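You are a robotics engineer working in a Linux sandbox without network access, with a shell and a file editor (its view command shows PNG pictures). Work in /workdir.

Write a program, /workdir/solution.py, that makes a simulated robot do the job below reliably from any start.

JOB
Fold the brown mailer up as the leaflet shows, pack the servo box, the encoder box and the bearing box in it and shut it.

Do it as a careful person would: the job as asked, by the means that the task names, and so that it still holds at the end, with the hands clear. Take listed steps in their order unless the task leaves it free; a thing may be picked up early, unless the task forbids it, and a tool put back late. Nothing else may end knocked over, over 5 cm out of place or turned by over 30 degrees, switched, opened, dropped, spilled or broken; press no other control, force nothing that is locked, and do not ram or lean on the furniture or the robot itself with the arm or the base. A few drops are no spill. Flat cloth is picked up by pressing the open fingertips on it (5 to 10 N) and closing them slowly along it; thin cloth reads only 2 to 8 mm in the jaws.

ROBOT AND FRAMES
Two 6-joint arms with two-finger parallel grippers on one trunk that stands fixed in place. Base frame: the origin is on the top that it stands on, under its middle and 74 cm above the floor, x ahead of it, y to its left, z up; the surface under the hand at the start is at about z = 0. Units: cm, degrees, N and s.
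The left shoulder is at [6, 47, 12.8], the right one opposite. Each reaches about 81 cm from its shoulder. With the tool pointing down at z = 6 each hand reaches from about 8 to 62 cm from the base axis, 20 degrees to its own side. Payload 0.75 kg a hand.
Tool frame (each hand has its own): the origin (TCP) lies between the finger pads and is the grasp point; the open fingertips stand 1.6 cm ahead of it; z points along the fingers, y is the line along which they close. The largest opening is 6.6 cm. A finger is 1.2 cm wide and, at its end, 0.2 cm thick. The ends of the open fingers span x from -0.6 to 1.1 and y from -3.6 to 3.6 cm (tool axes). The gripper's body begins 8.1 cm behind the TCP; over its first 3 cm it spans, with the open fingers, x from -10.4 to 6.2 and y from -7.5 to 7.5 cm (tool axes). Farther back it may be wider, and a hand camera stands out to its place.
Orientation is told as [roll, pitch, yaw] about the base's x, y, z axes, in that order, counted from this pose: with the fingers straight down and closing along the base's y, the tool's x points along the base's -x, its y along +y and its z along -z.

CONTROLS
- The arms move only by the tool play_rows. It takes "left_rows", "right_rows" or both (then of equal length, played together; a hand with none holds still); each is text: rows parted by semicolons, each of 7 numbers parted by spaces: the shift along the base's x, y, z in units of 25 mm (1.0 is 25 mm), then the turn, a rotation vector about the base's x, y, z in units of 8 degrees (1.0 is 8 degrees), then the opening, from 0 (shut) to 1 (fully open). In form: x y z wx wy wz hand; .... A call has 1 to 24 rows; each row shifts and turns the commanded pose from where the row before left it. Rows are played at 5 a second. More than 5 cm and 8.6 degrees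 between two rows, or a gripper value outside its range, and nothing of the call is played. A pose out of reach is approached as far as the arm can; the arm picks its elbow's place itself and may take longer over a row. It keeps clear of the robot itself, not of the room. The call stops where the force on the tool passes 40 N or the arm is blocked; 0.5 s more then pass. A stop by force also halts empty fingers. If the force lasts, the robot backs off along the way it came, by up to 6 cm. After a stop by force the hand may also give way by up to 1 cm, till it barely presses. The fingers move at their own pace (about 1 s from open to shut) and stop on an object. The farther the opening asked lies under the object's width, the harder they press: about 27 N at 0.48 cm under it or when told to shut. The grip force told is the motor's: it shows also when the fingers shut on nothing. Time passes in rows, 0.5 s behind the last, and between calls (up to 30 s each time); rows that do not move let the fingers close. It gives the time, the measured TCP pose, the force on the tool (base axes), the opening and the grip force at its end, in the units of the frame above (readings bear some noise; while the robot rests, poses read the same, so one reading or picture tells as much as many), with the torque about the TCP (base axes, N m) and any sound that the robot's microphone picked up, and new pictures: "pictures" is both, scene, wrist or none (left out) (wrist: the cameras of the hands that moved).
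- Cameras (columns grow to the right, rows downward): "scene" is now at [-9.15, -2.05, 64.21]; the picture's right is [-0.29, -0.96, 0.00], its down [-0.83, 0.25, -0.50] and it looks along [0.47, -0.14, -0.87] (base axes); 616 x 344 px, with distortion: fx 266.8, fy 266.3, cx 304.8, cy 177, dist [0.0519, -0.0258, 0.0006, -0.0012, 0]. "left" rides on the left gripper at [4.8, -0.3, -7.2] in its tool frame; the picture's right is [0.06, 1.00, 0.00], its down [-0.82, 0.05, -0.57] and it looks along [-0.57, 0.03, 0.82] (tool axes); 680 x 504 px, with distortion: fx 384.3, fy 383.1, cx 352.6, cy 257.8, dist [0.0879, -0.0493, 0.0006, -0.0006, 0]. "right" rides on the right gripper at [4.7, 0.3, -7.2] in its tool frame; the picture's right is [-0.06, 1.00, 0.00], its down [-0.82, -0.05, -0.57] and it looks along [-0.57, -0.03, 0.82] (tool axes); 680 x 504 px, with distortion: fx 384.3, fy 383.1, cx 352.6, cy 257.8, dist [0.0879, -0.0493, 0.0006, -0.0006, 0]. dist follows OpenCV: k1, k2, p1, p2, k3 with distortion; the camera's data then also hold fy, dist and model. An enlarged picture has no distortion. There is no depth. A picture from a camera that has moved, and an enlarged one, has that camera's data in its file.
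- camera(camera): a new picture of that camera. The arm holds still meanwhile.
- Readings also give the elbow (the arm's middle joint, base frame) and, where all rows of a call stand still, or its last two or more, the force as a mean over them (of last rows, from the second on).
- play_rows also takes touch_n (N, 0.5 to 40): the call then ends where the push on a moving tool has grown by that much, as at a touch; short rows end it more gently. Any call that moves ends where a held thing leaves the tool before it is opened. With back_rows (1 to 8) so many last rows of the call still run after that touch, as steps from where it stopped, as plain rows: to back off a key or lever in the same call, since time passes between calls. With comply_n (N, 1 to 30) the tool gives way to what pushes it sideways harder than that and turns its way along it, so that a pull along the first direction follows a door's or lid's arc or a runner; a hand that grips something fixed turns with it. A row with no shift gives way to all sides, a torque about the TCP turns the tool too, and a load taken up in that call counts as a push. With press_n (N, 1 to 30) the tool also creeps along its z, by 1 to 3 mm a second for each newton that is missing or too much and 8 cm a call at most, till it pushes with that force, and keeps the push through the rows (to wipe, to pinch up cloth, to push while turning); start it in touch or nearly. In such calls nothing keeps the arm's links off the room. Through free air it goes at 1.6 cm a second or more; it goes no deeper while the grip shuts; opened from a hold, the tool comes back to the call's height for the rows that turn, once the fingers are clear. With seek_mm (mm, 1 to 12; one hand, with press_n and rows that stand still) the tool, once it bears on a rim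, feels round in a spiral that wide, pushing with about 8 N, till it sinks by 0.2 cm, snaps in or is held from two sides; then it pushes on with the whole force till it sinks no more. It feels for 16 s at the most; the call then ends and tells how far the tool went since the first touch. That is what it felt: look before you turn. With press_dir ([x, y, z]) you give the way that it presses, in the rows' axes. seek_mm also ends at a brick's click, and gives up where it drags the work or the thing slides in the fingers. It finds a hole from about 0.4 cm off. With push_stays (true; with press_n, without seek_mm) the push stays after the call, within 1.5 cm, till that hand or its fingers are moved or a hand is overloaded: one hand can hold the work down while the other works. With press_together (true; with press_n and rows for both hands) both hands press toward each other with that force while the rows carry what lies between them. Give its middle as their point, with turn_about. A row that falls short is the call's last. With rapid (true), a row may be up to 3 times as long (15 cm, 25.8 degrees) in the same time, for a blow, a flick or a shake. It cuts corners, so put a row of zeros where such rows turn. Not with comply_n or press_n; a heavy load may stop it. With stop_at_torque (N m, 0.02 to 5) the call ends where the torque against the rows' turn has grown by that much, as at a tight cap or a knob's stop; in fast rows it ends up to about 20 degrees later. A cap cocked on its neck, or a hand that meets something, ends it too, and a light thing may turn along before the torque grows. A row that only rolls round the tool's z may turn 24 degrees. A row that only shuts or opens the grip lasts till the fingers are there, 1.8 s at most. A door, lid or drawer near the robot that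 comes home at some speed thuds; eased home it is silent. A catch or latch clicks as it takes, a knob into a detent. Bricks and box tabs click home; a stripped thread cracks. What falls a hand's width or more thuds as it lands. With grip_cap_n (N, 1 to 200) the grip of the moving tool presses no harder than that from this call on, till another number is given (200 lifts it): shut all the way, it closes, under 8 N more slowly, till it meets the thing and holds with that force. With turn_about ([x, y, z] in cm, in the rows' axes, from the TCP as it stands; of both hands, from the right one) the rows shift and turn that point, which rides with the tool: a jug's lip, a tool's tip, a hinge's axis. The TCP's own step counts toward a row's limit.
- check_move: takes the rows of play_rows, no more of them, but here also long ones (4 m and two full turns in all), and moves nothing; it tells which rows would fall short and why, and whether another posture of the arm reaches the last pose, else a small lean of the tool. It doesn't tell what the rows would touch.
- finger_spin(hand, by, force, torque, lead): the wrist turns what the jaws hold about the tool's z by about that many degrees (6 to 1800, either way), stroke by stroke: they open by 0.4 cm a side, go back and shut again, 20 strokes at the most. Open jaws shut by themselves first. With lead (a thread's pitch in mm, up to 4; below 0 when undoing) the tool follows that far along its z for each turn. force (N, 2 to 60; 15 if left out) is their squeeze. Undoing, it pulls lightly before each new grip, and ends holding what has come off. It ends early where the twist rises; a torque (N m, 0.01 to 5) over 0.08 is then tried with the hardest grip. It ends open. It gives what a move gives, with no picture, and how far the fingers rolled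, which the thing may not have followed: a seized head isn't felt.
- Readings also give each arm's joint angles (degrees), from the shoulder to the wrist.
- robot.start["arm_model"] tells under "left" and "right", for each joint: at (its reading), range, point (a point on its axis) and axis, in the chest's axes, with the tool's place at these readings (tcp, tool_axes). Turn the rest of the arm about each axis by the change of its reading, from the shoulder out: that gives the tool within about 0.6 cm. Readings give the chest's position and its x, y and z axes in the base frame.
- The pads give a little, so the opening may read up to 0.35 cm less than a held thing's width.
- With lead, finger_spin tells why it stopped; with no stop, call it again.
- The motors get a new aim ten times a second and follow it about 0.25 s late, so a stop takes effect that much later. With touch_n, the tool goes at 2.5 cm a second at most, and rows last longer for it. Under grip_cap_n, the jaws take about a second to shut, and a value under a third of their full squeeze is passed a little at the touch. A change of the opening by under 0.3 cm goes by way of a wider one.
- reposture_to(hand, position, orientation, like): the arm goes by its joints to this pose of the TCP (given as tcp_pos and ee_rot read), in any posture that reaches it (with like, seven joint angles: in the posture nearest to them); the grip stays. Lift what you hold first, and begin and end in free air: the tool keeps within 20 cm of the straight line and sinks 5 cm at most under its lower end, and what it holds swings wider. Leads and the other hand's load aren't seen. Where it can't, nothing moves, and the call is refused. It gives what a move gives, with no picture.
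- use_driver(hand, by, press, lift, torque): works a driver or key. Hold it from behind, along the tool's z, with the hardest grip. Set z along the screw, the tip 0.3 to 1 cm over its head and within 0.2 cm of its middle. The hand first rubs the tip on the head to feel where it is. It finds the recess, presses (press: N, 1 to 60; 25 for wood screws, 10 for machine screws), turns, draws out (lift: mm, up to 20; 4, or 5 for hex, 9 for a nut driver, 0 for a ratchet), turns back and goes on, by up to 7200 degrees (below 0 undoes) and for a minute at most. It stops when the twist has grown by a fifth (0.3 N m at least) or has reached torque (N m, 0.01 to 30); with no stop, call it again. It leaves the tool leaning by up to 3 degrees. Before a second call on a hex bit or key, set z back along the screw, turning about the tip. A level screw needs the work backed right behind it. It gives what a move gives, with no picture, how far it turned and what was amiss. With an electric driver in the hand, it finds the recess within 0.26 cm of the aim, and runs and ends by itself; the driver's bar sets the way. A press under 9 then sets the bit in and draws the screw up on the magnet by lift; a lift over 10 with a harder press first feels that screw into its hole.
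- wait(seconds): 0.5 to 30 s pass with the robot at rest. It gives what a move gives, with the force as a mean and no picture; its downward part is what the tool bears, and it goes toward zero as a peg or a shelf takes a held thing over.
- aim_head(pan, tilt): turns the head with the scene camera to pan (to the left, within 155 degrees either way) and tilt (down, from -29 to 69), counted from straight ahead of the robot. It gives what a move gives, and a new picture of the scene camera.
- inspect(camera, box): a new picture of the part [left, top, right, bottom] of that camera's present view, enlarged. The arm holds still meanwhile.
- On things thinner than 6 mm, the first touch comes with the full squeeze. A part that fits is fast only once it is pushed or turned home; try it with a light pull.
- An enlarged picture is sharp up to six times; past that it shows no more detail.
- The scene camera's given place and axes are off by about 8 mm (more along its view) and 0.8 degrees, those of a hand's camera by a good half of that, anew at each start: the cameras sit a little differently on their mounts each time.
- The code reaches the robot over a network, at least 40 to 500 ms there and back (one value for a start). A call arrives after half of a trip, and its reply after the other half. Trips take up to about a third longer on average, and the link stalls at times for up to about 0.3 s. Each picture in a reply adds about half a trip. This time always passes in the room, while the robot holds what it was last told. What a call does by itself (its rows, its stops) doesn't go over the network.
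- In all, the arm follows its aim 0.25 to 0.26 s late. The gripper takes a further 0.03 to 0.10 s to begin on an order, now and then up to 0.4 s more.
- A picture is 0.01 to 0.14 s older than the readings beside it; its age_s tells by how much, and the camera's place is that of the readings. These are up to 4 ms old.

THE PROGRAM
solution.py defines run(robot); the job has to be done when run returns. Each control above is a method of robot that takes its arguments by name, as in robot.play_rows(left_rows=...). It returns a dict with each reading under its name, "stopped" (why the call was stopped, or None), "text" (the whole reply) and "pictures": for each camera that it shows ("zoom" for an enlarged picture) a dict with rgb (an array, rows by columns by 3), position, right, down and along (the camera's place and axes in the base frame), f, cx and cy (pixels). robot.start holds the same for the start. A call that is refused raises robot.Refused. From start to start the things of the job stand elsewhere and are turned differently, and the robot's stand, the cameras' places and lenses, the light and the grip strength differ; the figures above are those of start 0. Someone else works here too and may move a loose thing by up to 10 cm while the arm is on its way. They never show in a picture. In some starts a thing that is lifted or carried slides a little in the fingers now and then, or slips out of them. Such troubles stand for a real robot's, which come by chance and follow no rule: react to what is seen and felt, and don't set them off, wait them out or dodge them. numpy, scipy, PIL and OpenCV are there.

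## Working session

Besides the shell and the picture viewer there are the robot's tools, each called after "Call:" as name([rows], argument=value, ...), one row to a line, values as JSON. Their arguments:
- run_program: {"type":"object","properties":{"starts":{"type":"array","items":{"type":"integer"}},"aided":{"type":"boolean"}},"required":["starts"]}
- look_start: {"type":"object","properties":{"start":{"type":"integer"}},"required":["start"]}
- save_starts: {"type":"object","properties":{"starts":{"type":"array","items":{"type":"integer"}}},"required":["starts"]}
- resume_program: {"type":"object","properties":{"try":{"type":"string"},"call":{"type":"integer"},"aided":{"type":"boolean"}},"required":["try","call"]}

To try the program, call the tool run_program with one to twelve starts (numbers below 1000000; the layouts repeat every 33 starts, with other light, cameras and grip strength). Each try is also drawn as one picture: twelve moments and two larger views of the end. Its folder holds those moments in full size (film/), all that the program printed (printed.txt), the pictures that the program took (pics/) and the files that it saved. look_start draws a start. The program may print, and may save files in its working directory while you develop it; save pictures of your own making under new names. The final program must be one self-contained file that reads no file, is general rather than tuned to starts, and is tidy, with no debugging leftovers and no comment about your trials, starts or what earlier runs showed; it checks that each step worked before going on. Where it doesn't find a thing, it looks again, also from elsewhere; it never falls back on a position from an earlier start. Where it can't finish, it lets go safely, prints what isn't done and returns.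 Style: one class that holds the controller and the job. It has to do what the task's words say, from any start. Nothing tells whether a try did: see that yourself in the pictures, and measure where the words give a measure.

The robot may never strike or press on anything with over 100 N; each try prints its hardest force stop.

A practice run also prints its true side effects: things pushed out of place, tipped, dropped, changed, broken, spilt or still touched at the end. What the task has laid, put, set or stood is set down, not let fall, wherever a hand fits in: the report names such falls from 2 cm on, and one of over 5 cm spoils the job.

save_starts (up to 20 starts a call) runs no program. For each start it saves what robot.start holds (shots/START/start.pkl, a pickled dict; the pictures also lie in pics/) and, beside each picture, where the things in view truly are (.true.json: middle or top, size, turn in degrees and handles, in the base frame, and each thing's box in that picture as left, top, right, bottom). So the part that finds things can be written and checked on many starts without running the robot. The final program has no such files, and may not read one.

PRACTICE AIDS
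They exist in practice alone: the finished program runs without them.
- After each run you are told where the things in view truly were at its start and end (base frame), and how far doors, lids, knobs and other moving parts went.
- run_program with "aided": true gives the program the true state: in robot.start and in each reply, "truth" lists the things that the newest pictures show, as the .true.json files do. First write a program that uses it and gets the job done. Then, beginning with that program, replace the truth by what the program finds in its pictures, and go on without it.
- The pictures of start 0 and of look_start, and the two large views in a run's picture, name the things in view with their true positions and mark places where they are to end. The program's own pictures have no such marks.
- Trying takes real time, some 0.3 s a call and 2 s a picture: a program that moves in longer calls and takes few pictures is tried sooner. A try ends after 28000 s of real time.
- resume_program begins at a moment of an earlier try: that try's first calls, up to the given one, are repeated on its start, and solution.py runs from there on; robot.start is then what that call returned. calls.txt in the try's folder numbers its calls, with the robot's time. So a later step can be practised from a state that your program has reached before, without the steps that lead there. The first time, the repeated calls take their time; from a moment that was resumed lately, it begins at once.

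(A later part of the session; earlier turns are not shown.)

```bash
cd /workdir; cat dev/common.py
```

```text
def fork(d,th,be,ga,y,op,r=5.9):
    er=vec(-cos(th),0,sin(th)); ni=vec(sin(th),0,cos(th))
    sh=cos(ga)*(cos(be)*Y+sin(be)*ni)+sin(ga)*er; R=leaning(sh,er); c=R[:,1]*np.sign(R[:,1]@ni)
    o=.15+max(0,(10.5-y)*np.tan(np.radians(be-5)))
    return d.W(*(vec(-6.65,y,.15)+r*er-o*ni+op/2*c)),turn(Z,d.state['yaw'])@R,op
KEY=np.array(((14,31,0,6.6),(30,23,0,6.6),(45,13,4,6.6),(60,2,8,6.6),(75,-3,12,6.6),(90,-5,14,6.6),(110,-15,16,6.6),(125,-24,14,6.6),(145,-36,15,6.6)))
def forks(d,ths): return [fork(d,t,np.interp(t,KEY[:,0],KEY[:,1]),np.interp(t,KEY[:,0],KEY[:,2]),8.5,np.interp(t,KEY[:,0],KEY[:,3])) for t in ths]
def scoop(d,y,z):
    R=leaning(d.D(0,cos(31),sin(31)),d.D(-1,0,0)); c=R[:,1]*np.sign(R[2,1])
    return d.W(-11.6,y,z)+3.3*c,R,6.6
def table(th,T):
    T=np.array(T,float); return [np.interp(th,T[:,0],T[:,k]) for k in range(1,T.shape[1])]
PB=((52,-.25,.95,.2,-.2,9.3),(65,-.3,.94,.15,-.3,9.3),(78,-.4,.9,.15,-.5,9.3),(90,-.55,.8,.2,-.5,9),(100,-.65,.7,.3,-.3,6),(112,-.65,.65,.4,0,2),(140,-.55,.62,.55,0,2))
def pushback(d,th,r=6.5,o=.6):
    a,b,c,h,y=table(th,PB)
    return arc(d,-6.65,-1,r,th,y,o),leaning(d.D(a,b,c),d.D(h,0,1)),0
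def ori(d,h,az,el,roll):
    az*=SIDES[h]; roll*=SIDES[h]
    s=vec(cos(el)*cos(az),cos(el)*sin(az),sin(el)); up=vec(-sin(el)*cos(az),-sin(el)*sin(az),cos(el))
    return turn(Z,d.state['yaw'])@leaning(s,turn(s,roll)@up)
OTHER=dict(left='right',right='left')
def pressR(d,h,p,R,n=20,via=7,stay=True):
    low=0.6*abs(R[2,0])+0.2*abs(R[2,1]); p=d.W(*p,CARD+low)
    d.go(h,p+via*Z,R,0); d.move(h,(p+0.8*Z,),free=True)
    d.move(h,(p,),*[(p,)]*4,step=0.4,press_n=n,press_dir=[0,0,-1],push_stays=stay)
def must(d,ok):
    if not ok: d.zoom((30,0,3),110,'stopped'); raise Failure('stopped')
def ear(d,h,wall,top=160,hold=20):
    sg=SIDES[h]; sx=1 if wall=='front' else -1; st=dict(d.state); w0=st[wall]
    def at(ph,r=5.0):
        st[wall]=np.interp(ph,(0,40,100,150),(w0,88,88,80)); st[f'{h} {wall} ear']=ph
        az=np.interp(ph,(20,90,150),(70,85,105) if sx>0 else (95,85,62))
        return on_panel(st,f'{h} {wall} ear',sx*10.15,sg*(10.5+r),-0.7),ori(d,h,az,40,90),0
    p,R,_=at(-22); out=d.D(0,sg,0)
    must(d,d.go(h,p+4*out+8*Z,R,0)); must(d,d.move(h,(p+4*out+Z,),(p+3*out,),free=True)); must(d,d.move(h,(p,),step=1))
    must(d,d.move(h,*[at(a) for a in range(-10,top+1,10)],step=1)); d.locate(tag=f'{h} {wall} ear')
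    d.call('wait',seconds=hold)
    must(d,d.move(h,*[at(a) for a in range(top-10,69,-16)],step=1.5)); must(d,d.move(h,(d.goal(h)[0]+4*out+2*Z,),(d.goal(h)[0]+8*out+8*Z,),free=True)); d.locate(tag='free')
def sidewall(d,h):
    sg=SIDES[h]
    def P(x,y,z): return d.W(x,sg*y,z)
    R=ori(d,h,50,25,90)
    must(d,d.go(h,P(9,27,8),R,0)); must(d,d.move(h,(P(9,27,0),),(P(8.3,26.5,-2.6),),free=True)); must(d,d.move(h,(P(5.3,24.3,-2.6),),(P(5.2,24.2,0),),step=0.6)); d.locate(tag='under')
    def up(th):
        r,x,az,el=table(th,((0,13.4,5.2,50,25),(25,13.2,4.5,55,22),(50,12.3,2.5,80,15),(70,11,1,90,15),(90,9.6,1,90,15)))
        return P(x,10.82+r*cos(th)+.4*sin(th),.15+r*sin(th)-.4*cos(th)),ori(d,h,az,el,90),0
    must(d,d.move(h,*[up(a) for a in range(5,81,5)],step=1.2)); d.zoom((33,sg*10,5),90,'80')
    def roll(ps,r=4.5):
        c2=vec(10.82-.66*sin(ps/2),7.48+.66*cos(ps/2)); Ti=c2+r*vec(-sin(ps),cos(ps))+.2*vec(cos(ps),sin(ps))
        el,=table(ps,((0,14),(45,32),(90,62),(120,84),(135,90))); w=vec(sin(el),-cos(el))
        op=min(6.5,max(0,(11.0-Ti[0])/w[0])); m=Ti+op/2*w
        return P(1,*m),ori(d,h,90,el,90),op
    t,R,op=roll(0); must(d,d.move(h,(t+d.D(0,sg*1.5,0),R,op),(t+d.D(0,sg*1.5,0),R,op),roll(0),step=1)); d.zoom((33,sg*10,5),90,'0')
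    for a,b in ((0,60),(60,120),(120,160)):
        d.force(h,*[roll(p) for p in range(a+5,b+1,5)],step=1); d.zoom((33,sg*10,5),90,str(b)); d.show(h)
    d.force(h,*[roll(p) for p in range(165,181,5)],step=1); t,R,op=roll(180); d.force(h,(t,R,0)); d.zoom((33,sg*10,5),90,'shut'); d.show(h)
def pressR(d,h,p,R,n=20,via=7,stay=True):
    low=0.6*abs(R[2,0])+0.2*abs(R[2,1]); p=d.W(*p,CARD+low)
    must(d,d.go(h,p+via*Z,R,0)); must(d,d.move(h,(p+1.5*Z,),free=True)); must(d,d.move(h,(p+0.6*Z,),step=.5,free=True))
    for k,m in ((6,4),(0.7*n,3),(n,4)):
        must(d,d.move(h,*[(None,)]*k if False else [(None,)]*m,press_n=k,press_dir=[0,0,-1],push_stays=stay and k==n))
def ear(d,h,wall,top=160,hold=20,u=3.0):
    sg=SIDES[h]; sx=1 if wall=='front' else -1; st=dict(d.state); w0=st[wall]; e0=min(0,st[f'{h} {wall} ear'])
    def at(ph,r=5.0):
        st[wall]=np.interp(ph,(0,40,100,150),(w0,90,90,84)); st[f'{h} {wall} ear']=ph
        az=np.interp(ph,(-60,-20,20,90,150),(55,65,70,85,105) if sx>0 else (110,100,95,85,62))
        return on_panel(st,f'{h} {wall} ear',sx*(6.65+u),sg*(10.5+r),-0.7),ori(d,h,az,40,90),0
    p,R,_=at(e0-22); out=d.D(sx*sin(-e0),sg*cos(e0),0)
    must(d,d.go(h,p+4*out+8*Z,R,0)); must(d,d.move(h,(p+4*out+Z,),(p+3*out,),free=True)); must(d,d.move(h,(p,),step=1)); out=d.D(0,sg,0)
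    must(d,d.move(h,*[at(a) for a in np.arange(top,e0-15,-10)[::-1]],step=1)); d.locate(tag=f'{h} {wall} ear')
    d.call('wait',seconds=hold)
    must(d,d.move(h,*[at(a) for a in range(top-10,69,-16)],step=1.5)); must(d,d.move(h,(d.goal(h)[0]+4*out+2*Z,),(d.goal(h)[0]+8*out+8*Z,),free=True)); d.locate(tag='free')
def nudge(d,h,wall,hold=10):
    sg=SIDES[h]; sx=1 if wall=='front' else -1; R=ori(d,h,65 if sx>0 else 112,35,90)
    def P(x,y,z): return d.W(sx*x,sg*y,z)
    must(d,d.go(h,P(10,17,10 if sx>0 else 7),R,0)); must(d,d.move(h,(P(10,14,5),),(P(9.7,9,5),),free=True)); must(d,d.move(h,(P(6.9,9,5),),step=.5)); d.locate(tag='nudge')
    d.call('wait',seconds=hold); must(d,d.move(h,(P(9.7,9,5),),step=.4)); must(d,d.move(h,(P(10,14,5),),(P(8,20,8),),free=True)); d.locate(tag='free')
def carry(d,h,x,y,yaw=0):
    sg=SIDES[h]; R=leaning(d.D(0,sg*sin(22),cos(22)),d.D(0,-sg,0)); p=d.W(6.65,sg*4,3.8)
    must(d,d.go(h,p+9*Z,R,4)); must(d,d.move(h,(p+4.5*Z,),free=True)); must(d,d.move(h,(p,),step=1)); d.move(h,(p,R,0)); d.locate(tag='pinched')
    T=turn(Z,yaw-d.state['yaw']); to=vec(x,y,0)+T@(p-d.W(0,0,0))
    must(d,d.move(h,(to+0.1*Z,T@R),step=1)); d.move(h,(None,None,4)); must(d,d.move(h,(to+9*Z,),step=1.5)); d.locate(tag='carried')
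def nudge(d,h,wall,hold=10):
    sg=SIDES[h]; sx=1 if wall=='front' else -1; R=ori(d,h,65,35,90) if sx>0 else ori(d,h,100,20,-30)
    def P(x,y,z): return d.W(sx*x,sg*y,z)
    must(d,d.go(h,P(10.5,19,10 if sx>0 else 7),R,0)); must(d,d.move(h,(P(10.5,14,5),),(P(10.5,9.3,5),),free=True)); must(d,d.move(h,(P(7.0,9.3,5),),step=.5)); d.locate(tag='nudge')
    d.call('wait',seconds=hold); must(d,d.move(h,(P(10,9.3,5),),step=.3)); must(d,d.move(h,(P(10,14,5),),(P(8,22,8),),free=True)); d.locate(tag='free')
def sidewall(d,h):
    sg=SIDES[h]
    def P(x,y,z): return d.W(x,sg*y,z)
    R=ori(d,h,50,25,90)
    must(d,d.go(h,P(9,27,8),R,0)); must(d,d.move(h,(P(9,27,0),),(P(8.3,26.5,-2.6),),free=True)); must(d,d.move(h,(P(5.3,24.3,-2.6),),(P(5.2,24.2,0),),step=0.6)); d.locate(tag='under')
    def up(th):
        r,x,az,el=table(th,((0,13.4,5.2,50,25),(25,13.2,4.5,55,22),(50,12.3,2.5,80,15),(70,11,1,90,15),(90,9.6,1,90,15)))
        return P(x,10.82+r*cos(th)+.4*sin(th),.15+r*sin(th)-.4*cos(th)),ori(d,h,az,el,90),0
    must(d,d.move(h,*[up(a) for a in range(5,81,5)],step=1.2)); d.locate(tag='80')
    def roll(ps,r=4.5):
        c2=vec(10.82-.66*sin(ps/2),7.48+.66*cos(ps/2)); Ti=c2+r*vec(-sin(ps),cos(ps))+.2*vec(cos(ps),sin(ps))
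        el,=table(ps,((0,14),(45,32),(90,62),(120,84),(135,90))); w=vec(sin(el),-cos(el))
        op=min(6.5,max(0,(11.0-Ti[0])/w[0])); m=Ti+op/2*w
        return P(1,*m),ori(d,h,90,el,90),op
    t,R,op=roll(0); must(d,d.move(h,(t+d.D(0,sg*1.5,0),R,op),(t+d.D(0,sg*1.5,0),R,op),roll(0),step=1)); d.locate(tag='0')
    for a,b in ((0,60),(60,120),(120,145)):
        d.force(h,*[roll(p) for p in range(a+5,b+1,5)],step=1); d.locate(tag=str(b)); d.show(h)
    R=ori(d,h,90,90,90)
    d.force(h,(P(1,9.3,1.5),R,3.9),step=.5); d.locate(tag='low')
    d.force(h,(P(1,9.7,1.6),R,3),(P(1,10.1,1.7),R,2),(P(1,10.4,1.9),R,1),(P(1,10.5,2.0),R,0),step=.3); d.force(h,(None,None,0)); d.zoom((33,sg*10,5),70,'shut'); d.show(h)
    d.force(h,(None,None,4.2)); d.move(h,(P(1,10.5,7),R,4.2),(P(1,10.5,10),R,4.2),free=True); d.locate(tag='clear')
    d.move(h,(P(1,10.3,9),R,0),free=True); d.move(h,(P(1,10.3,8.3),R,0),step=.4); d.show(h)
    for n in (3,8):
        d.move(h,*[(None,)]*5,press_n=n,press_dir=[0,0,-1]); d.locate(tag='press%d'%n); d.show(h)
    d.unpress(h); d.locate(tag='free')
def wing(d,h,top=160,hold=20,u=4.2,r=3.9):
    sg=SIDES[h]; st=dict(d.state)
    def at(ph):
        st[f'{h} wing']=ph
        az=np.interp(ph,(0,75,150),(110,90,60))
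        return on_panel(st,f'{h} wing',LID_X-u,sg*(WING_Y+r),-0.7),ori(d,h,az,25,60),0
    p,R,_=at(-25); out=d.D(0,sg,0)
    must(d,d.go(h,p+7*out+2*Z,R,0)); must(d,d.move(h,(p+4*out,),free=True)); must(d,d.move(h,(p,),step=1))
    must(d,d.move(h,*[at(a) for a in range(-15,91,15)],step=1)); d.locate(tag=f'{h} wing')
    must(d,d.move(h,*[at(a) for a in range(100,top+1,10)],step=1)); d.zoom((26,0,14),110,f'{h} wing')
    d.call('wait',seconds=hold); d.locate(tag='held')
    must(d,d.move(h,*[at(a) for a in range(top-10,69,-16)],step=1.5)); must(d,d.move(h,(d.goal(h)[0]+4*out+Z,),(d.goal(h)[0]+8*out+3*Z,),free=True)); d.locate(tag='free')
def fine(d,tag,h,*names):
    d.locate(); s=d.state
    print(' #%d'%(len(d.log)-1),tag,' '.join('%s=%.1f'%(n,s[n]) for n in names),'at %.1f %.1f %.0f'%(s['x'],s['y'],s['yaw']),'tip',(d.pose(h)[0]-d.W(0,0,0))@turn(Z,s['yaw']),'op',d.arms[h].opening,'F',np.round(d.reply[h+'_force']))
def pressN(d,h,p,R,n=20,via=7,back=1.2,bias=(0,0,0)):
    low=0.6*abs(R[2,0])+0.2*abs(R[2,1]); p=d.W(p[0],p[1],(p[2] if len(p)>2 else CARD)+low)
    must(d,d.go(h,p+via*Z,R,0)); must(d,d.move(h,(p+1.5*Z,),free=True)); must(d,d.move(h,(p+0.6*Z,),step=.5,free=True))
    t=d.goal(h)[0]; r=unit((t-d.arms[h].points[1])*vec(1,1,0)); last=0
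    for k,m in ((6,4),(0.7*n,3),(n,4)):
        must(d,d.move(h,*[(t+(d.D(*bias)-r*back)*(last+(k-last)*(i+1)/m)/n,) for i in range(m)],press_n=k,press_dir=[0,0,-1],push_stays=k==n)); last=k
        print('   press',k,d.pose(h)[0]-t,d.reply[h+'_force'])
WK=((-25,-2.5,5,6.6),(0,2.6,5,6.6),(30,4.8,4.2,6.6),(60,5.6,2.2,6.6),(90,5,-.4,6.4),(120,4.3,-2.6,5),(150,2.6,-4,3.1))
def wing(d,h,hold=20,u=5.5):
    sg=SIDES[h]; T=turn(Z,d.state['yaw']); O=d.W(0,0,0); dd=SimpleNamespace(state=dict(d.state))
    def at(ph):
        x,y,op=table(ph,WK); R=ori(dd,h,np.interp(ph,(0,90),(100,90)),20,180); c=R[:,1]*np.sign(R[:,1]@T[:,0])
        return O+T@vec(-6.65+x,sg*(9.67+y),7.5+u)-op/2*c,R,op
    p,R,_=at(-25); out=d.D(0,sg,0); names=(f'{h} wing','lid','back')
    must(d,d.go(h,p+6*out+2*Z,R,6.6)); must(d,d.move(h,(p+3*out,),free=True)); must(d,d.move(h,(p,),step=1))
    for a,b in ((-25,0),(0,30),(30,60),(60,90),(90,120),(120,150)):
        d.force(h,*[at(x) for x in np.linspace(a,b,4)[1:]],step=1); fine(d,str(b),h,*names)
    d.zoom((22,sg*6,14),90,'wing'); d.tag='wrist'; d.call('camera',camera=h); d.tag=''
    d.call('wait',seconds=hold); fine(d,'held',h,*names)
    d.force(h,*[at(a) for a in range(140,69,-10)],step=1); must(d,d.move(h,(d.goal(h)[0]+4*out,),(d.goal(h)[0]+8*out+3*Z,),free=True)); d.locate(tag='free')
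def tuckpose(st,h,tau,op=0,out=0,lean=45):
    sg=SIDES[h]; s=dict(st,tuck=tau); rot,_=panel_pose(s,'tuck'); ew=rot@vec(-1,0,0); ey=rot@vec(0,sg,0)
    sh=cos(lean)*ew+sin(lean)*ey
    return on_panel(s,'tuck',TUCK_X-1.3,sg*5.0)+out*sh,leaning(sh,ew),op
def tuck(d,h,top=112,hold=10):
    st=dict(d.state); names=('tuck','lid','back')
    must(d,d.go(h,*tuckpose(st,h,0,4,12))); must(d,d.move(h,tuckpose(st,h,0,4,8),free=True)); must(d,d.move(h,tuckpose(st,h,0,4),step=1.2)); d.move(h,(None,None,0)); fine(d,'pinched',h,*names)
    for a,b in ((0,40),(40,80),(80,top)):
        d.force(h,*[tuckpose(st,h,x) for x in np.linspace(a,b,9)[1:]],step=1); fine(d,str(b),h,*names)
    d.zoom((22,0,16),110,'tuck'); d.call('wait',seconds=hold)
    d.force(h,*[tuckpose(st,h,x) for x in np.arange(top-5,61,-5)],step=1); d.move(h,(None,None,3)); must(d,d.move(h,tuckpose(st,h,62,3,11),step=1.5)); fine(d,'free',h,*names)
def corner(st,h,th,tau,sig=None,op=None,w=4.5,a=4.3,lean=14,keep='B'):
    sg=SIDES[h]; s=dict(st,back=90,lid=th,tuck=tau); T=turn(Z,st['yaw'])
    A=on_panel(s,'lid',TUCK_X+a,sg*2.5,-.25); B=on_panel(s,'tuck',TUCK_X-w,sg*2.5,-.25)
    c=unit(B-A) if sig is None else T@vec(sin(sig),0,-cos(sig)); op=min(6.6,np.linalg.norm(B-A)) if op is None else op
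    up=np.cross(c,T[:,1]); sh=cos(lean)*up+sin(lean)*sg*T[:,1]
    return (B-op/2*c if keep=='B' else A+op/2*c),leaning(sh,-sg*T[:,1]),op
def shut(d,h):
    st=dict(d.state); t0=st['tuck']; names=('lid','tuck','back','left wing','right wing'); C=lambda *a,**k:corner(st,h,*a,**k)
    p,R,o=C(st['lid'],t0,90,6.6); must(d,d.go(h,p+4.5*Z,R,o)); must(d,d.move(h,(p+2*Z,),free=True))
    for tag,poses in (('8',[C(0,t0,90,6.6),C(4,70,90,6.6),C(8,78,90,6.6)]),('20',[C(14,85,90,6.6),C(20,90,90,6.6)]),('35',[C(27,93,90,6.6),C(35,95,90,6.6)]),('48',[C(42,97,89,6.6),C(48,100)]),
                      ('55',[C(52,107),C(55,114)]),('61',[C(58,115),C(61,115)]),('67',[C(64,114),C(67,112)]),
                      ('78',[C(69,110,62,6.6,keep='A'),C(73,105,76,6.6,keep='A'),C(78,100,88,6.6,keep='A')]),('93',[C(85,95,94,6.6,keep='A'),C(93,90,96,6.6,keep='A')])):
        d.force(h,*poses,step=.6); fine(d,tag,h,*names)
        if tag in ('20','55','67','93'): d.zoom(d.W(0,0,9),90,tag)
    d.call('wait',seconds=20); d.move(h,(d.goal(h)[0]+3*Z,),step=.3); d.rise(h,8); fine(d,'free',h,*names); d.call('wait',seconds=20); d.zoom(d.W(0,0,7),90,'end')
def carry(d,h,x,y,yaw=0,at=4):
    sg=SIDES[h]; R=leaning(d.D(0,sg*sin(22),cos(22)),d.D(0,-sg,0)); p=d.W(6.65,sg*at,3.8)
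    must(d,d.go(h,p+8*Z,R,4)); must(d,d.move(h,(p+4.5*Z,),free=True)); must(d,d.move(h,(p,),step=1)); d.move(h,(p,R,0)); d.locate(tag='pinched')
    T=turn(Z,yaw-d.state['yaw']); to=vec(x,y,0)+T@(p-d.W(0,0,0))
    must(d,d.move(h,(to+0.1*Z,T@R),step=1)); d.move(h,(None,None,4)); must(d,d.move(h,(to+6*Z,),(to+8*Z+T@d.D(2,0,0),),step=1.5)); d.locate(tag='carried')
def pack(d,h,c,yaw,width,y,ls):
    best=None
    for a in (yaw,yaw+180):
        hd=vec(cos(a),sin(a),0); R=leaning(cos(16)*Z+sin(16)*hd,hd); p=vec(*c,.55)
        try: q=d.posture(h,p,R)
        except Failure: continue
        cost=abs(q[5]-30*0)+abs(q[3])
        if best is None or cost<best[0]: best=(cost,R,p,q)
    _,R,p,q=best; print('pick',q.round())
    must(d,d.go(h,p+14*Z,R,6.6)); must(d,d.move(h,(p+3*Z,),free=True)); must(d,d.move(h,(p,),step=1)); d.move(h,(p,R,0)); d.show(h); d.move(h,(p+6*Z,),free=True); d.arms[h].loaded=True
    R=leaning(d.D(sin(16),-sin(ls),cos(16)),d.D(1,0,0)); p=d.W(.5,y,.95+.02*abs(ls))
    side=d.W(7,SIDES[h]*18,11); must(d,d.go(h,side,R)); must(d,d.move(h,(d.W(5.5,SIDES[h]*6,10),),(p+d.D(1.5,0,9),),(p+d.D(0,0,7),),free=True)); must(d,d.move(h,(p,),step=1)); d.show(h)
    d.move(h,(p,R,width+.6)); d.arms[h].loaded=False; d.tag='wrist'; d.call('camera',camera=h); d.tag=''; must(d,d.move(h,(p+d.D(0,0,7),),(p+d.D(1.5,0,9),),step=1.5))
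    d.tag='wrist'; r=d.call('camera',camera=h); d.tag=''; d.move(h,(d.W(5.5,SIDES[h]*6,10),),(side,),free=True); print([(t['name'][:4],(vec(*t['centre'])-d.W(0,0,0))@turn(Z,d.state['yaw']),t['yaw']) for t in r['truth'] if t['name'].endswith('box')])
```

```bash
cd /workdir; for f in e13 e18 e21 e24 e25 e29 e30 e31 e32 e33; do echo "## $f"; cat dev/$f.py; done
```

```text
## e13
def run(robot):
    d = DevJob(robot); start1(d)
    try:
        r=d.call('aim_head',pan=0,tilt=69); d.locate(r)
        t=thing(r,'encoder box'); print(t)
        p=vec(*t['centre'][:2],0.5); R=turn(Z,t['yaw']-180)@tool_axes(-Z,Y)
        d.go('left',p+8*Z,R); d.move('left',(p+2.5*Z,),free=True); d.move('left',(p,),step=1); d.move('left',(p,R,0)); d.show('left')
        d.move('left',(p+6*Z,),free=True); p=vec(-2,29,0.6); R=turn(Z,-100)@tool_axes(-Z,Y); d.go('left',p+6*Z,R); d.move('left',(p+2*Z,),free=True); d.move('left',(p,),step=0.7); d.move('left',(p,R,6.6)); d.rise('left',14,(14,0,0))
        d.hold('right',(-2,0),(-.1,-.2,1),(-1,-.6,0),0.7)
        d.move('right',(d.goal('right')[0]+vec(9.5,3,0),),step=0.6); d.rise('right',2); d.locate(tag='dragged')
        d.hold('right',(-2,1),(-.25,-.25,1),(-1,-.6,0),via=3); d.locate(tag='held')
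        y=5; R=leaning(d.D(.5,.7,.52),d.D(0,-1,1))
        d.go('left',d.W(15.8,y,8),R,0); d.move('left',(d.W(15.8,y,0),),(d.W(15.3,y,-2.8),),free=True)
        d.move('left',(d.W(12.6,y,-2.5),),(d.W(12.2,y,0.5),),step=0.5); d.locate(tag='under')
        R2=leaning(d.D(.45,.5,.75),d.D(0,-1,1))
        d.move('left',*[(arc(d,6.65,1,5.4,a,y),) for a in range(10,91,5)],step=1.2); d.zoom((30,0,5),110,'F90')
        d.move('left',(arc(d,6.65,1,5.4,90,y),R2),*[(arc(d,6.65,1,5.4,a,y),) for a in range(95,151,5)],step=1.2); d.show('left'); d.zoom((30,0,5),110,'F150')
        for t in (30,30):
            d.call('wait',seconds=t); d.zoom((30,0,5),110,'held')
        d.move('left',*[(arc(d,6.65,1,5.4,a,y),) for a in range(150,59,-10)],step=1.2); d.rise('left',10,(2,6,0)); d.locate(tag='free')
        d.move('right',(d.goal('right')[0]+vec(35.6-d.state['x'],0,0),),step=0.6); d.rise('right',14,(-4,-12,0)); d.locate(tag='P2')
    finally: d.save()
## e18
def fork(d,th,be,ga,y,op,r=5.9):
    er=vec(-cos(th),0,sin(th)); ni=vec(sin(th),0,cos(th))
    sh=cos(ga)*(cos(be)*Y+sin(be)*ni)+sin(ga)*er; R=leaning(sh,er); c=R[:,1]*np.sign(R[:,1]@ni)
    o=.15+max(0,(10.5-y)*np.tan(np.radians(be-5)))
    return d.W(*(vec(-6.65,y,.15)+r*er-o*ni+op/2*c)),turn(Z,d.state['yaw'])@R,op
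KEY=np.array(((14,31,0,6.6),(30,23,0,6.6),(45,13,4,6.6),(60,2,8,6.6),(75,-3,12,6.6),(90,-5,14,6.6),(110,-15,16,6.6),(125,-24,14,2.6),(145,-36,15,2.4)))
def forks(d,ths): return [fork(d,t,np.interp(t,KEY[:,0],KEY[:,1]),np.interp(t,KEY[:,0],KEY[:,2]),8.5,np.interp(t,KEY[:,0],KEY[:,3])) for t in ths]
def scoop(d,y,z):
    R=leaning(d.D(0,cos(31),sin(31)),d.D(-1,0,0)); c=R[:,1]*np.sign(R[2,1])
    return d.W(-11.6,y,z)+3.3*c,R,6.6
def run(robot):
    d = DevJob(robot,('028',30))
    try:
        EDGE=39.1; d.locate(); d.rest('right'); d.rise('right',4)
        d.drag('right',EDGE-5,-16,at=(-2.5,0))
        d.go('left',*scoop(d,21,12),-1); d.move('left',scoop(d,19.5,3),free=True); d.move('left',scoop(d,18,0.7),step=1,free=True)
        R=leaning(d.D(.3,-.45,.83),d.D(1,.2,0)); p=d.W(9,2,0.45)
        d.go('right',p+8*Z,R,0); d.move('right',(p+Z,),free=True)
        lever=p[0]-EDGE; want=0.45-lever*np.tan(np.radians(11)); z=want-0.2
        for k in range(4):
            d.move('right',(vec(p[0],p[1],z),),step=0.3); miss=d.pose('right')[0][2]-want; print('z',z,miss)
            if miss<0.1: break
            z-=min(0.6,1.5*miss)
        d.zoom((28,-15,3),110,'tilt')
        d.move('left',scoop(d,12.5,0.7),step=0.7)
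        d.move('right',(p+Z,),step=0.4); d.rise('right',3)
        d.press('right',(0,4),(.55,-.45,.7),(1,.5,0),n=20,via=3); d.locate(tag='held')
        d.move('left',*forks(d,[14]),step=0.7); d.zoom((28,-15,3),110,'14')
        d.move('left',*forks(d,range(20,61,5)),step=1); d.zoom((28,-15,3),110,'60'); d.show('left')
        d.move('left',*forks(d,range(65,106,5)),step=1); d.zoom((28,-15,3),110,'105'); d.show('left')
    finally: d.save()
## e21
def run(robot):
    d = DevJob(robot,('032',60))
    try:
        EDGE=39.1; d.locate()
        d.move('left',*forks(d,range(110,121,5)),step=1); d.zoom((28,-15,6),110,'120'); d.show('left')
        d.call('wait',seconds=20); d.locate(tag='held')
        d.move('left',*forks(d,range(110,49,-10)),step=1.5)
        t,R,o=forks(d,[52])[0]; d.move('left',(t+d.D(0,12,1.5),),(t+d.D(-6,16,8),),free=True)
        d.unpress('right'); d.locate(tag='stage1')
        d.drag('right',EDGE-9.6,-16,at=(0,0),via=2)
        d.press('right',(4,0.5),(.55,-.55,.62),(1,.6,0),n=20,via=3); d.locate(tag='held')
        t,R,o=pushback(d,d.state['back']-8); d.go('left',t+d.D(0,13,2),R,0,-1); d.move('left',(t+d.D(0,10,0),),free=True); d.move('left',(t,),step=1.5)
        d.move('left',*[pushback(d,a) for a in range(50,101,5)],step=1); d.zoom((26,-15,6),110,'100'); d.show('left')
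        d.move('left',*[pushback(d,a) for a in range(105,131,5)],step=1); d.zoom((26,-15,6),110,'130'); d.show('left')
        d.move('left',*[pushback(d,a) for a in range(133,146,3)],step=1); d.zoom((26,-15,6),110,'145'); d.show('left')
        d.call('wait',seconds=25); d.zoom((26,-15,6),110,'held')
        d.move('left',*[pushback(d,a) for a in range(140,59,-8)],step=1.5)
        t=d.goal('left')[0]; d.move('left',(t+d.D(0,12,1.5),),(t+d.D(0,16,10),),free=True); d.unpress('right'); d.locate(tag='free')
    finally: d.save()
## e24
def run(robot):
    d = DevJob(robot,('035',77))
    try:
        EDGE=39.1; d.locate()
        d.move('right',(d.goal('right')[0]+d.D(3,-12,3),),free=True)
        pressR(d,'right',(2.5,-16),ori(d,'right',80,48,30),n=20,via=4); d.locate(tag='held')
        t,R,o=pushback(d,d.state['back']-10); d.go('left',t+d.D(0,13,2),R,0,-1); d.move('left',(t+d.D(0,10,0),),free=True); d.move('left',(t,),step=1.5)
        must(d,d.move('left',*[pushback(d,a) for a in range(45,101,5)],step=1)); d.locate(tag='100')
        must(d,d.move('left',*[pushback(d,a) for a in range(105,131,5)],step=1)); d.zoom((26,-15,6),110,'130'); d.locate(); must(d,abs(d.state['yaw'])<12)
        must(d,d.move('left',*[pushback(d,a) for a in range(135,156,5)],step=1)); d.locate(tag='155'); d.show('left')
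        must(d,d.move('left',*[pushback(d,a) for a in range(158,168,3)],step=1)); d.zoom((26,-15,6),110,'167'); d.show('left')
        d.call('wait',seconds=25); d.locate(tag='held')
        d.move('left',*[pushback(d,a) for a in range(160,75,-8)],step=1.5)
        t=d.goal('left')[0]; d.move('left',(t+d.D(-2,10,0),),(t+d.D(-2,16,3),),free=True); d.unpress('right'); d.locate(tag='free')
        d.move('right',(d.goal('right')[0]+d.D(2,-6,9),),(d.goal('right')[0]+d.D(12,-2,9),),free=True)
        y=8.5; R=leaning(d.D(.5,-.7,.52),d.D(0,1,1))
        d.go('right',d.W(15.8,y,8),R,0)
        R=ori(d,'left',85,58,90); d.go('left',d.W(-1.5,24,12),R,0); pressR(d,'left',(-1.5,16.3),R,n=20,via=5); d.locate(tag='held')
        must(d,d.move('right',(d.W(15.8,y,0),),(d.W(15.3,y,-2.8),),free=True))
        must(d,d.move('right',(d.W(12.6,y,-2.5),),(d.W(12.2,y,0.5),),step=0.5)); d.locate(tag='under')
        R2=leaning(d.D(.45,-.6,.66),d.D(0,1,1))
        must(d,d.move('right',*[(arc(d,6.65,1,5.6,a,y),) for a in range(10,91,5)],step=1.2)); d.zoom((30,-15,5),110,'F90')
        must(d,d.move('right',(arc(d,6.65,1,5.6,90,y),R2),*[(arc(d,6.65,1,5.6,a,y),) for a in range(95,156,5)],step=1.2)); d.show('right'); d.locate(tag='F155')
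        must(d,d.move('right',*[(arc(d,6.65,1,5.6,a,y),) for a in range(158,174,3)],step=1.2)); d.show('right'); d.zoom((30,-15,5),110,'F173')
        d.call('wait',seconds=25); d.locate(tag='held')
        d.move('right',*[(arc(d,6.65,1,5.6,a,y),) for a in range(160,69,-10)],step=1.2); d.rise('right',12,(2,-10,0)); d.unpress('left'); d.locate(tag='free')
    finally: d.save()
## e25
def run(robot):
    d = DevJob(robot,('039',132))
    try:
        EDGE=39.1; d.locate()
        d.move('left',(d.goal('left')[0]+vec(2,8,8),),(d.goal('left')[0]+vec(0,28,14),),free=True)
        carry(d,'right',EDGE-3.5,0)
        for h in HANDS:
            o=OTHER[h]; pressR(d,o,(0.5,SIDES[o]*4),ori(d,o,60,72,135),via=11); d.locate(tag='held')
            for wall in ('back','front'): ear(d,h,wall)
            if h=='left': d.unpress(o); d.move(o,(d.goal(o)[0]+10*Z,),(d.goal(o)[0]+vec(0,SIDES[o]*14,11),),free=True)
        nudge(d,'right','front'); nudge(d,'right','back')
        d.move('right',(d.W(8,-24,10),),free=True)
        sidewall(d,'right')
    finally: d.save()
## e29
def run(robot):
    d = DevJob(robot,('045',289))
    try:
        EDGE=39.1; d.locate(); o='left'
        d.unpress(o); d.move(o,(d.goal(o)[0]+vec(1,0,10),),(d.goal(o)[0]+vec(3,14,11),),free=True)
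        d.move('right',(d.goal('right')[0]+vec(4,-2,4),),free=True)
        carry(d,'right',EDGE-4.2,0,-3)
        o='right'; d.move(o,(d.goal(o)[0]+vec(0,0,1),),free=True)
        pressR(d,o,(1,-3),ori(d,o,60,80,150),via=12); d.locate(tag='held')
        sidewall(d,'left')
        d.move('left',(d.goal('left')[0]+vec(0,10,4),),free=True)
        wing(d,'left')
    finally: d.save()
## e30
def fine(d,tag):
    r=d.locate(); s=d.state; h='left'
    print(tag,'outer %.1f top %.1f inner %.1f sum %.1f'%(s[h+' outer'],s[h+' top'],s[h+' inner'],s[h+' outer']+s[h+' top']+s[h+' inner']),'ears',s[h+' front ear'],s[h+' back ear'],'tip',(d.pose(h)[0]-d.W(0,0,0))@turn(Z,s['yaw']),'op',d.arms[h].opening,'F',d.reply[h+'_force'],d.reply[h+'_grip_force'])
def run(robot):
    d = DevJob(robot,('046',330)); h='left'
    try:
        fine(d,'start'); t=d.goal(h)[0]
        for dz in (.4,.8,1.3):
            d.force(h,(t-dz*Z,),step=.3); fine(d,'down %.1f'%dz)
        d.force(h,(t-.5*Z,),step=.3); fine(d,'back')
        for op in (.6,1.0,1.4,4):
            d.force(h,(None,None,op)); fine(d,'op %.1f'%op)
    finally: d.save()
## e31
def run(robot):
    d = DevJob(robot,('047',347)); h='left'; o='right'; sg=1
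    try:
        d.locate(); d.move(h,(d.W(1.5,10.5,7),),(d.W(2.5,10.5,10),),free=True)
        d.unpress(o); d.move(o,(d.goal(o)[0]+vec(1,0,10),),(d.goal(o)[0]+vec(2,-5,11),),free=True); fine(d,'clear',h,'left outer','left top','left inner')
        R=ori(d,h,60,82,150); pressN(d,h,(2,10.35,7.75),R,n=10,via=2.5,back=.6); fine(d,'pressed',h,'left outer','left top','left inner')
        d.unpress(h); fine(d,'free',h,'left outer','left top','left inner'); d.move(h,(d.goal(h)[0]+vec(1,3,4),),(d.goal(h)[0]+vec(1,14,6),),free=True)
        carry(d,o,27,-4,-20)
        pressN(d,o,(2,-1),ori(d,o,60,80,150),via=12); d.locate(tag='held')
        wing(d,h)
    finally: d.save()
## e32
def run(robot):
    d = DevJob(robot,('048',402)); h='right'; o='left'
    try:
        d.locate(); d.unpress(h); d.move(h,(d.goal(h)[0]+vec(1,0,10),),(d.goal(h)[0]+vec(4,-3,11),),free=True)
        d.move(o,(d.goal(o)[0]+vec(5,8,2),),free=True)
        carry(d,h,26,2,20); d.move(h,(d.goal(h)[0]+vec(0,-14,6),),(d.goal(h)[0]+vec(-2,-24,16),),free=True)
        R=ori(d,o,30,76,150); d.go(o,d.W(8,8,13),R,0)
        pressN(d,o,(2,4.5),R,via=10); d.locate(tag='held')
        tuck(d,h); d.move(h,(d.goal(h)[0]+d.D(-3,-10,0),),free=True)
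        wing(d,h)
        d.unpress(o); d.move(o,(d.goal(o)[0]+d.D(2,0,10),),(d.goal(o)[0]+d.D(8,5,11),),(d.goal(o)[0]+d.D(12,20,11),),free=True); d.locate(tag='free')
    finally: d.save()
## e33
def run(robot):
    d = DevJob(robot,('049',469))
    try:
        d.locate(); d.move('right',(d.goal('right')[0]+vec(6,2,0),),free=True)
        carry(d,'right',21,0,0,at=1); d.move('right',(d.goal('right')[0]+vec(2,-24,4),),free=True)
        pack(d,'left',(-1.6,29.2),80,4.0,.3,-5)
        pack(d,'left',(1.8,20.1),39,3.4,5.5,7)
        pack(d,'right',(28.1,-50.8),49,4.4,-5.2,-7); d.locate(tag='packed')
        p,R,o=corner(d.state,'right',0,60,90,6.6); d.go('right',p+vec(6,-15,5),R,o)
        shut(d,'right')
    finally: d.save()
```

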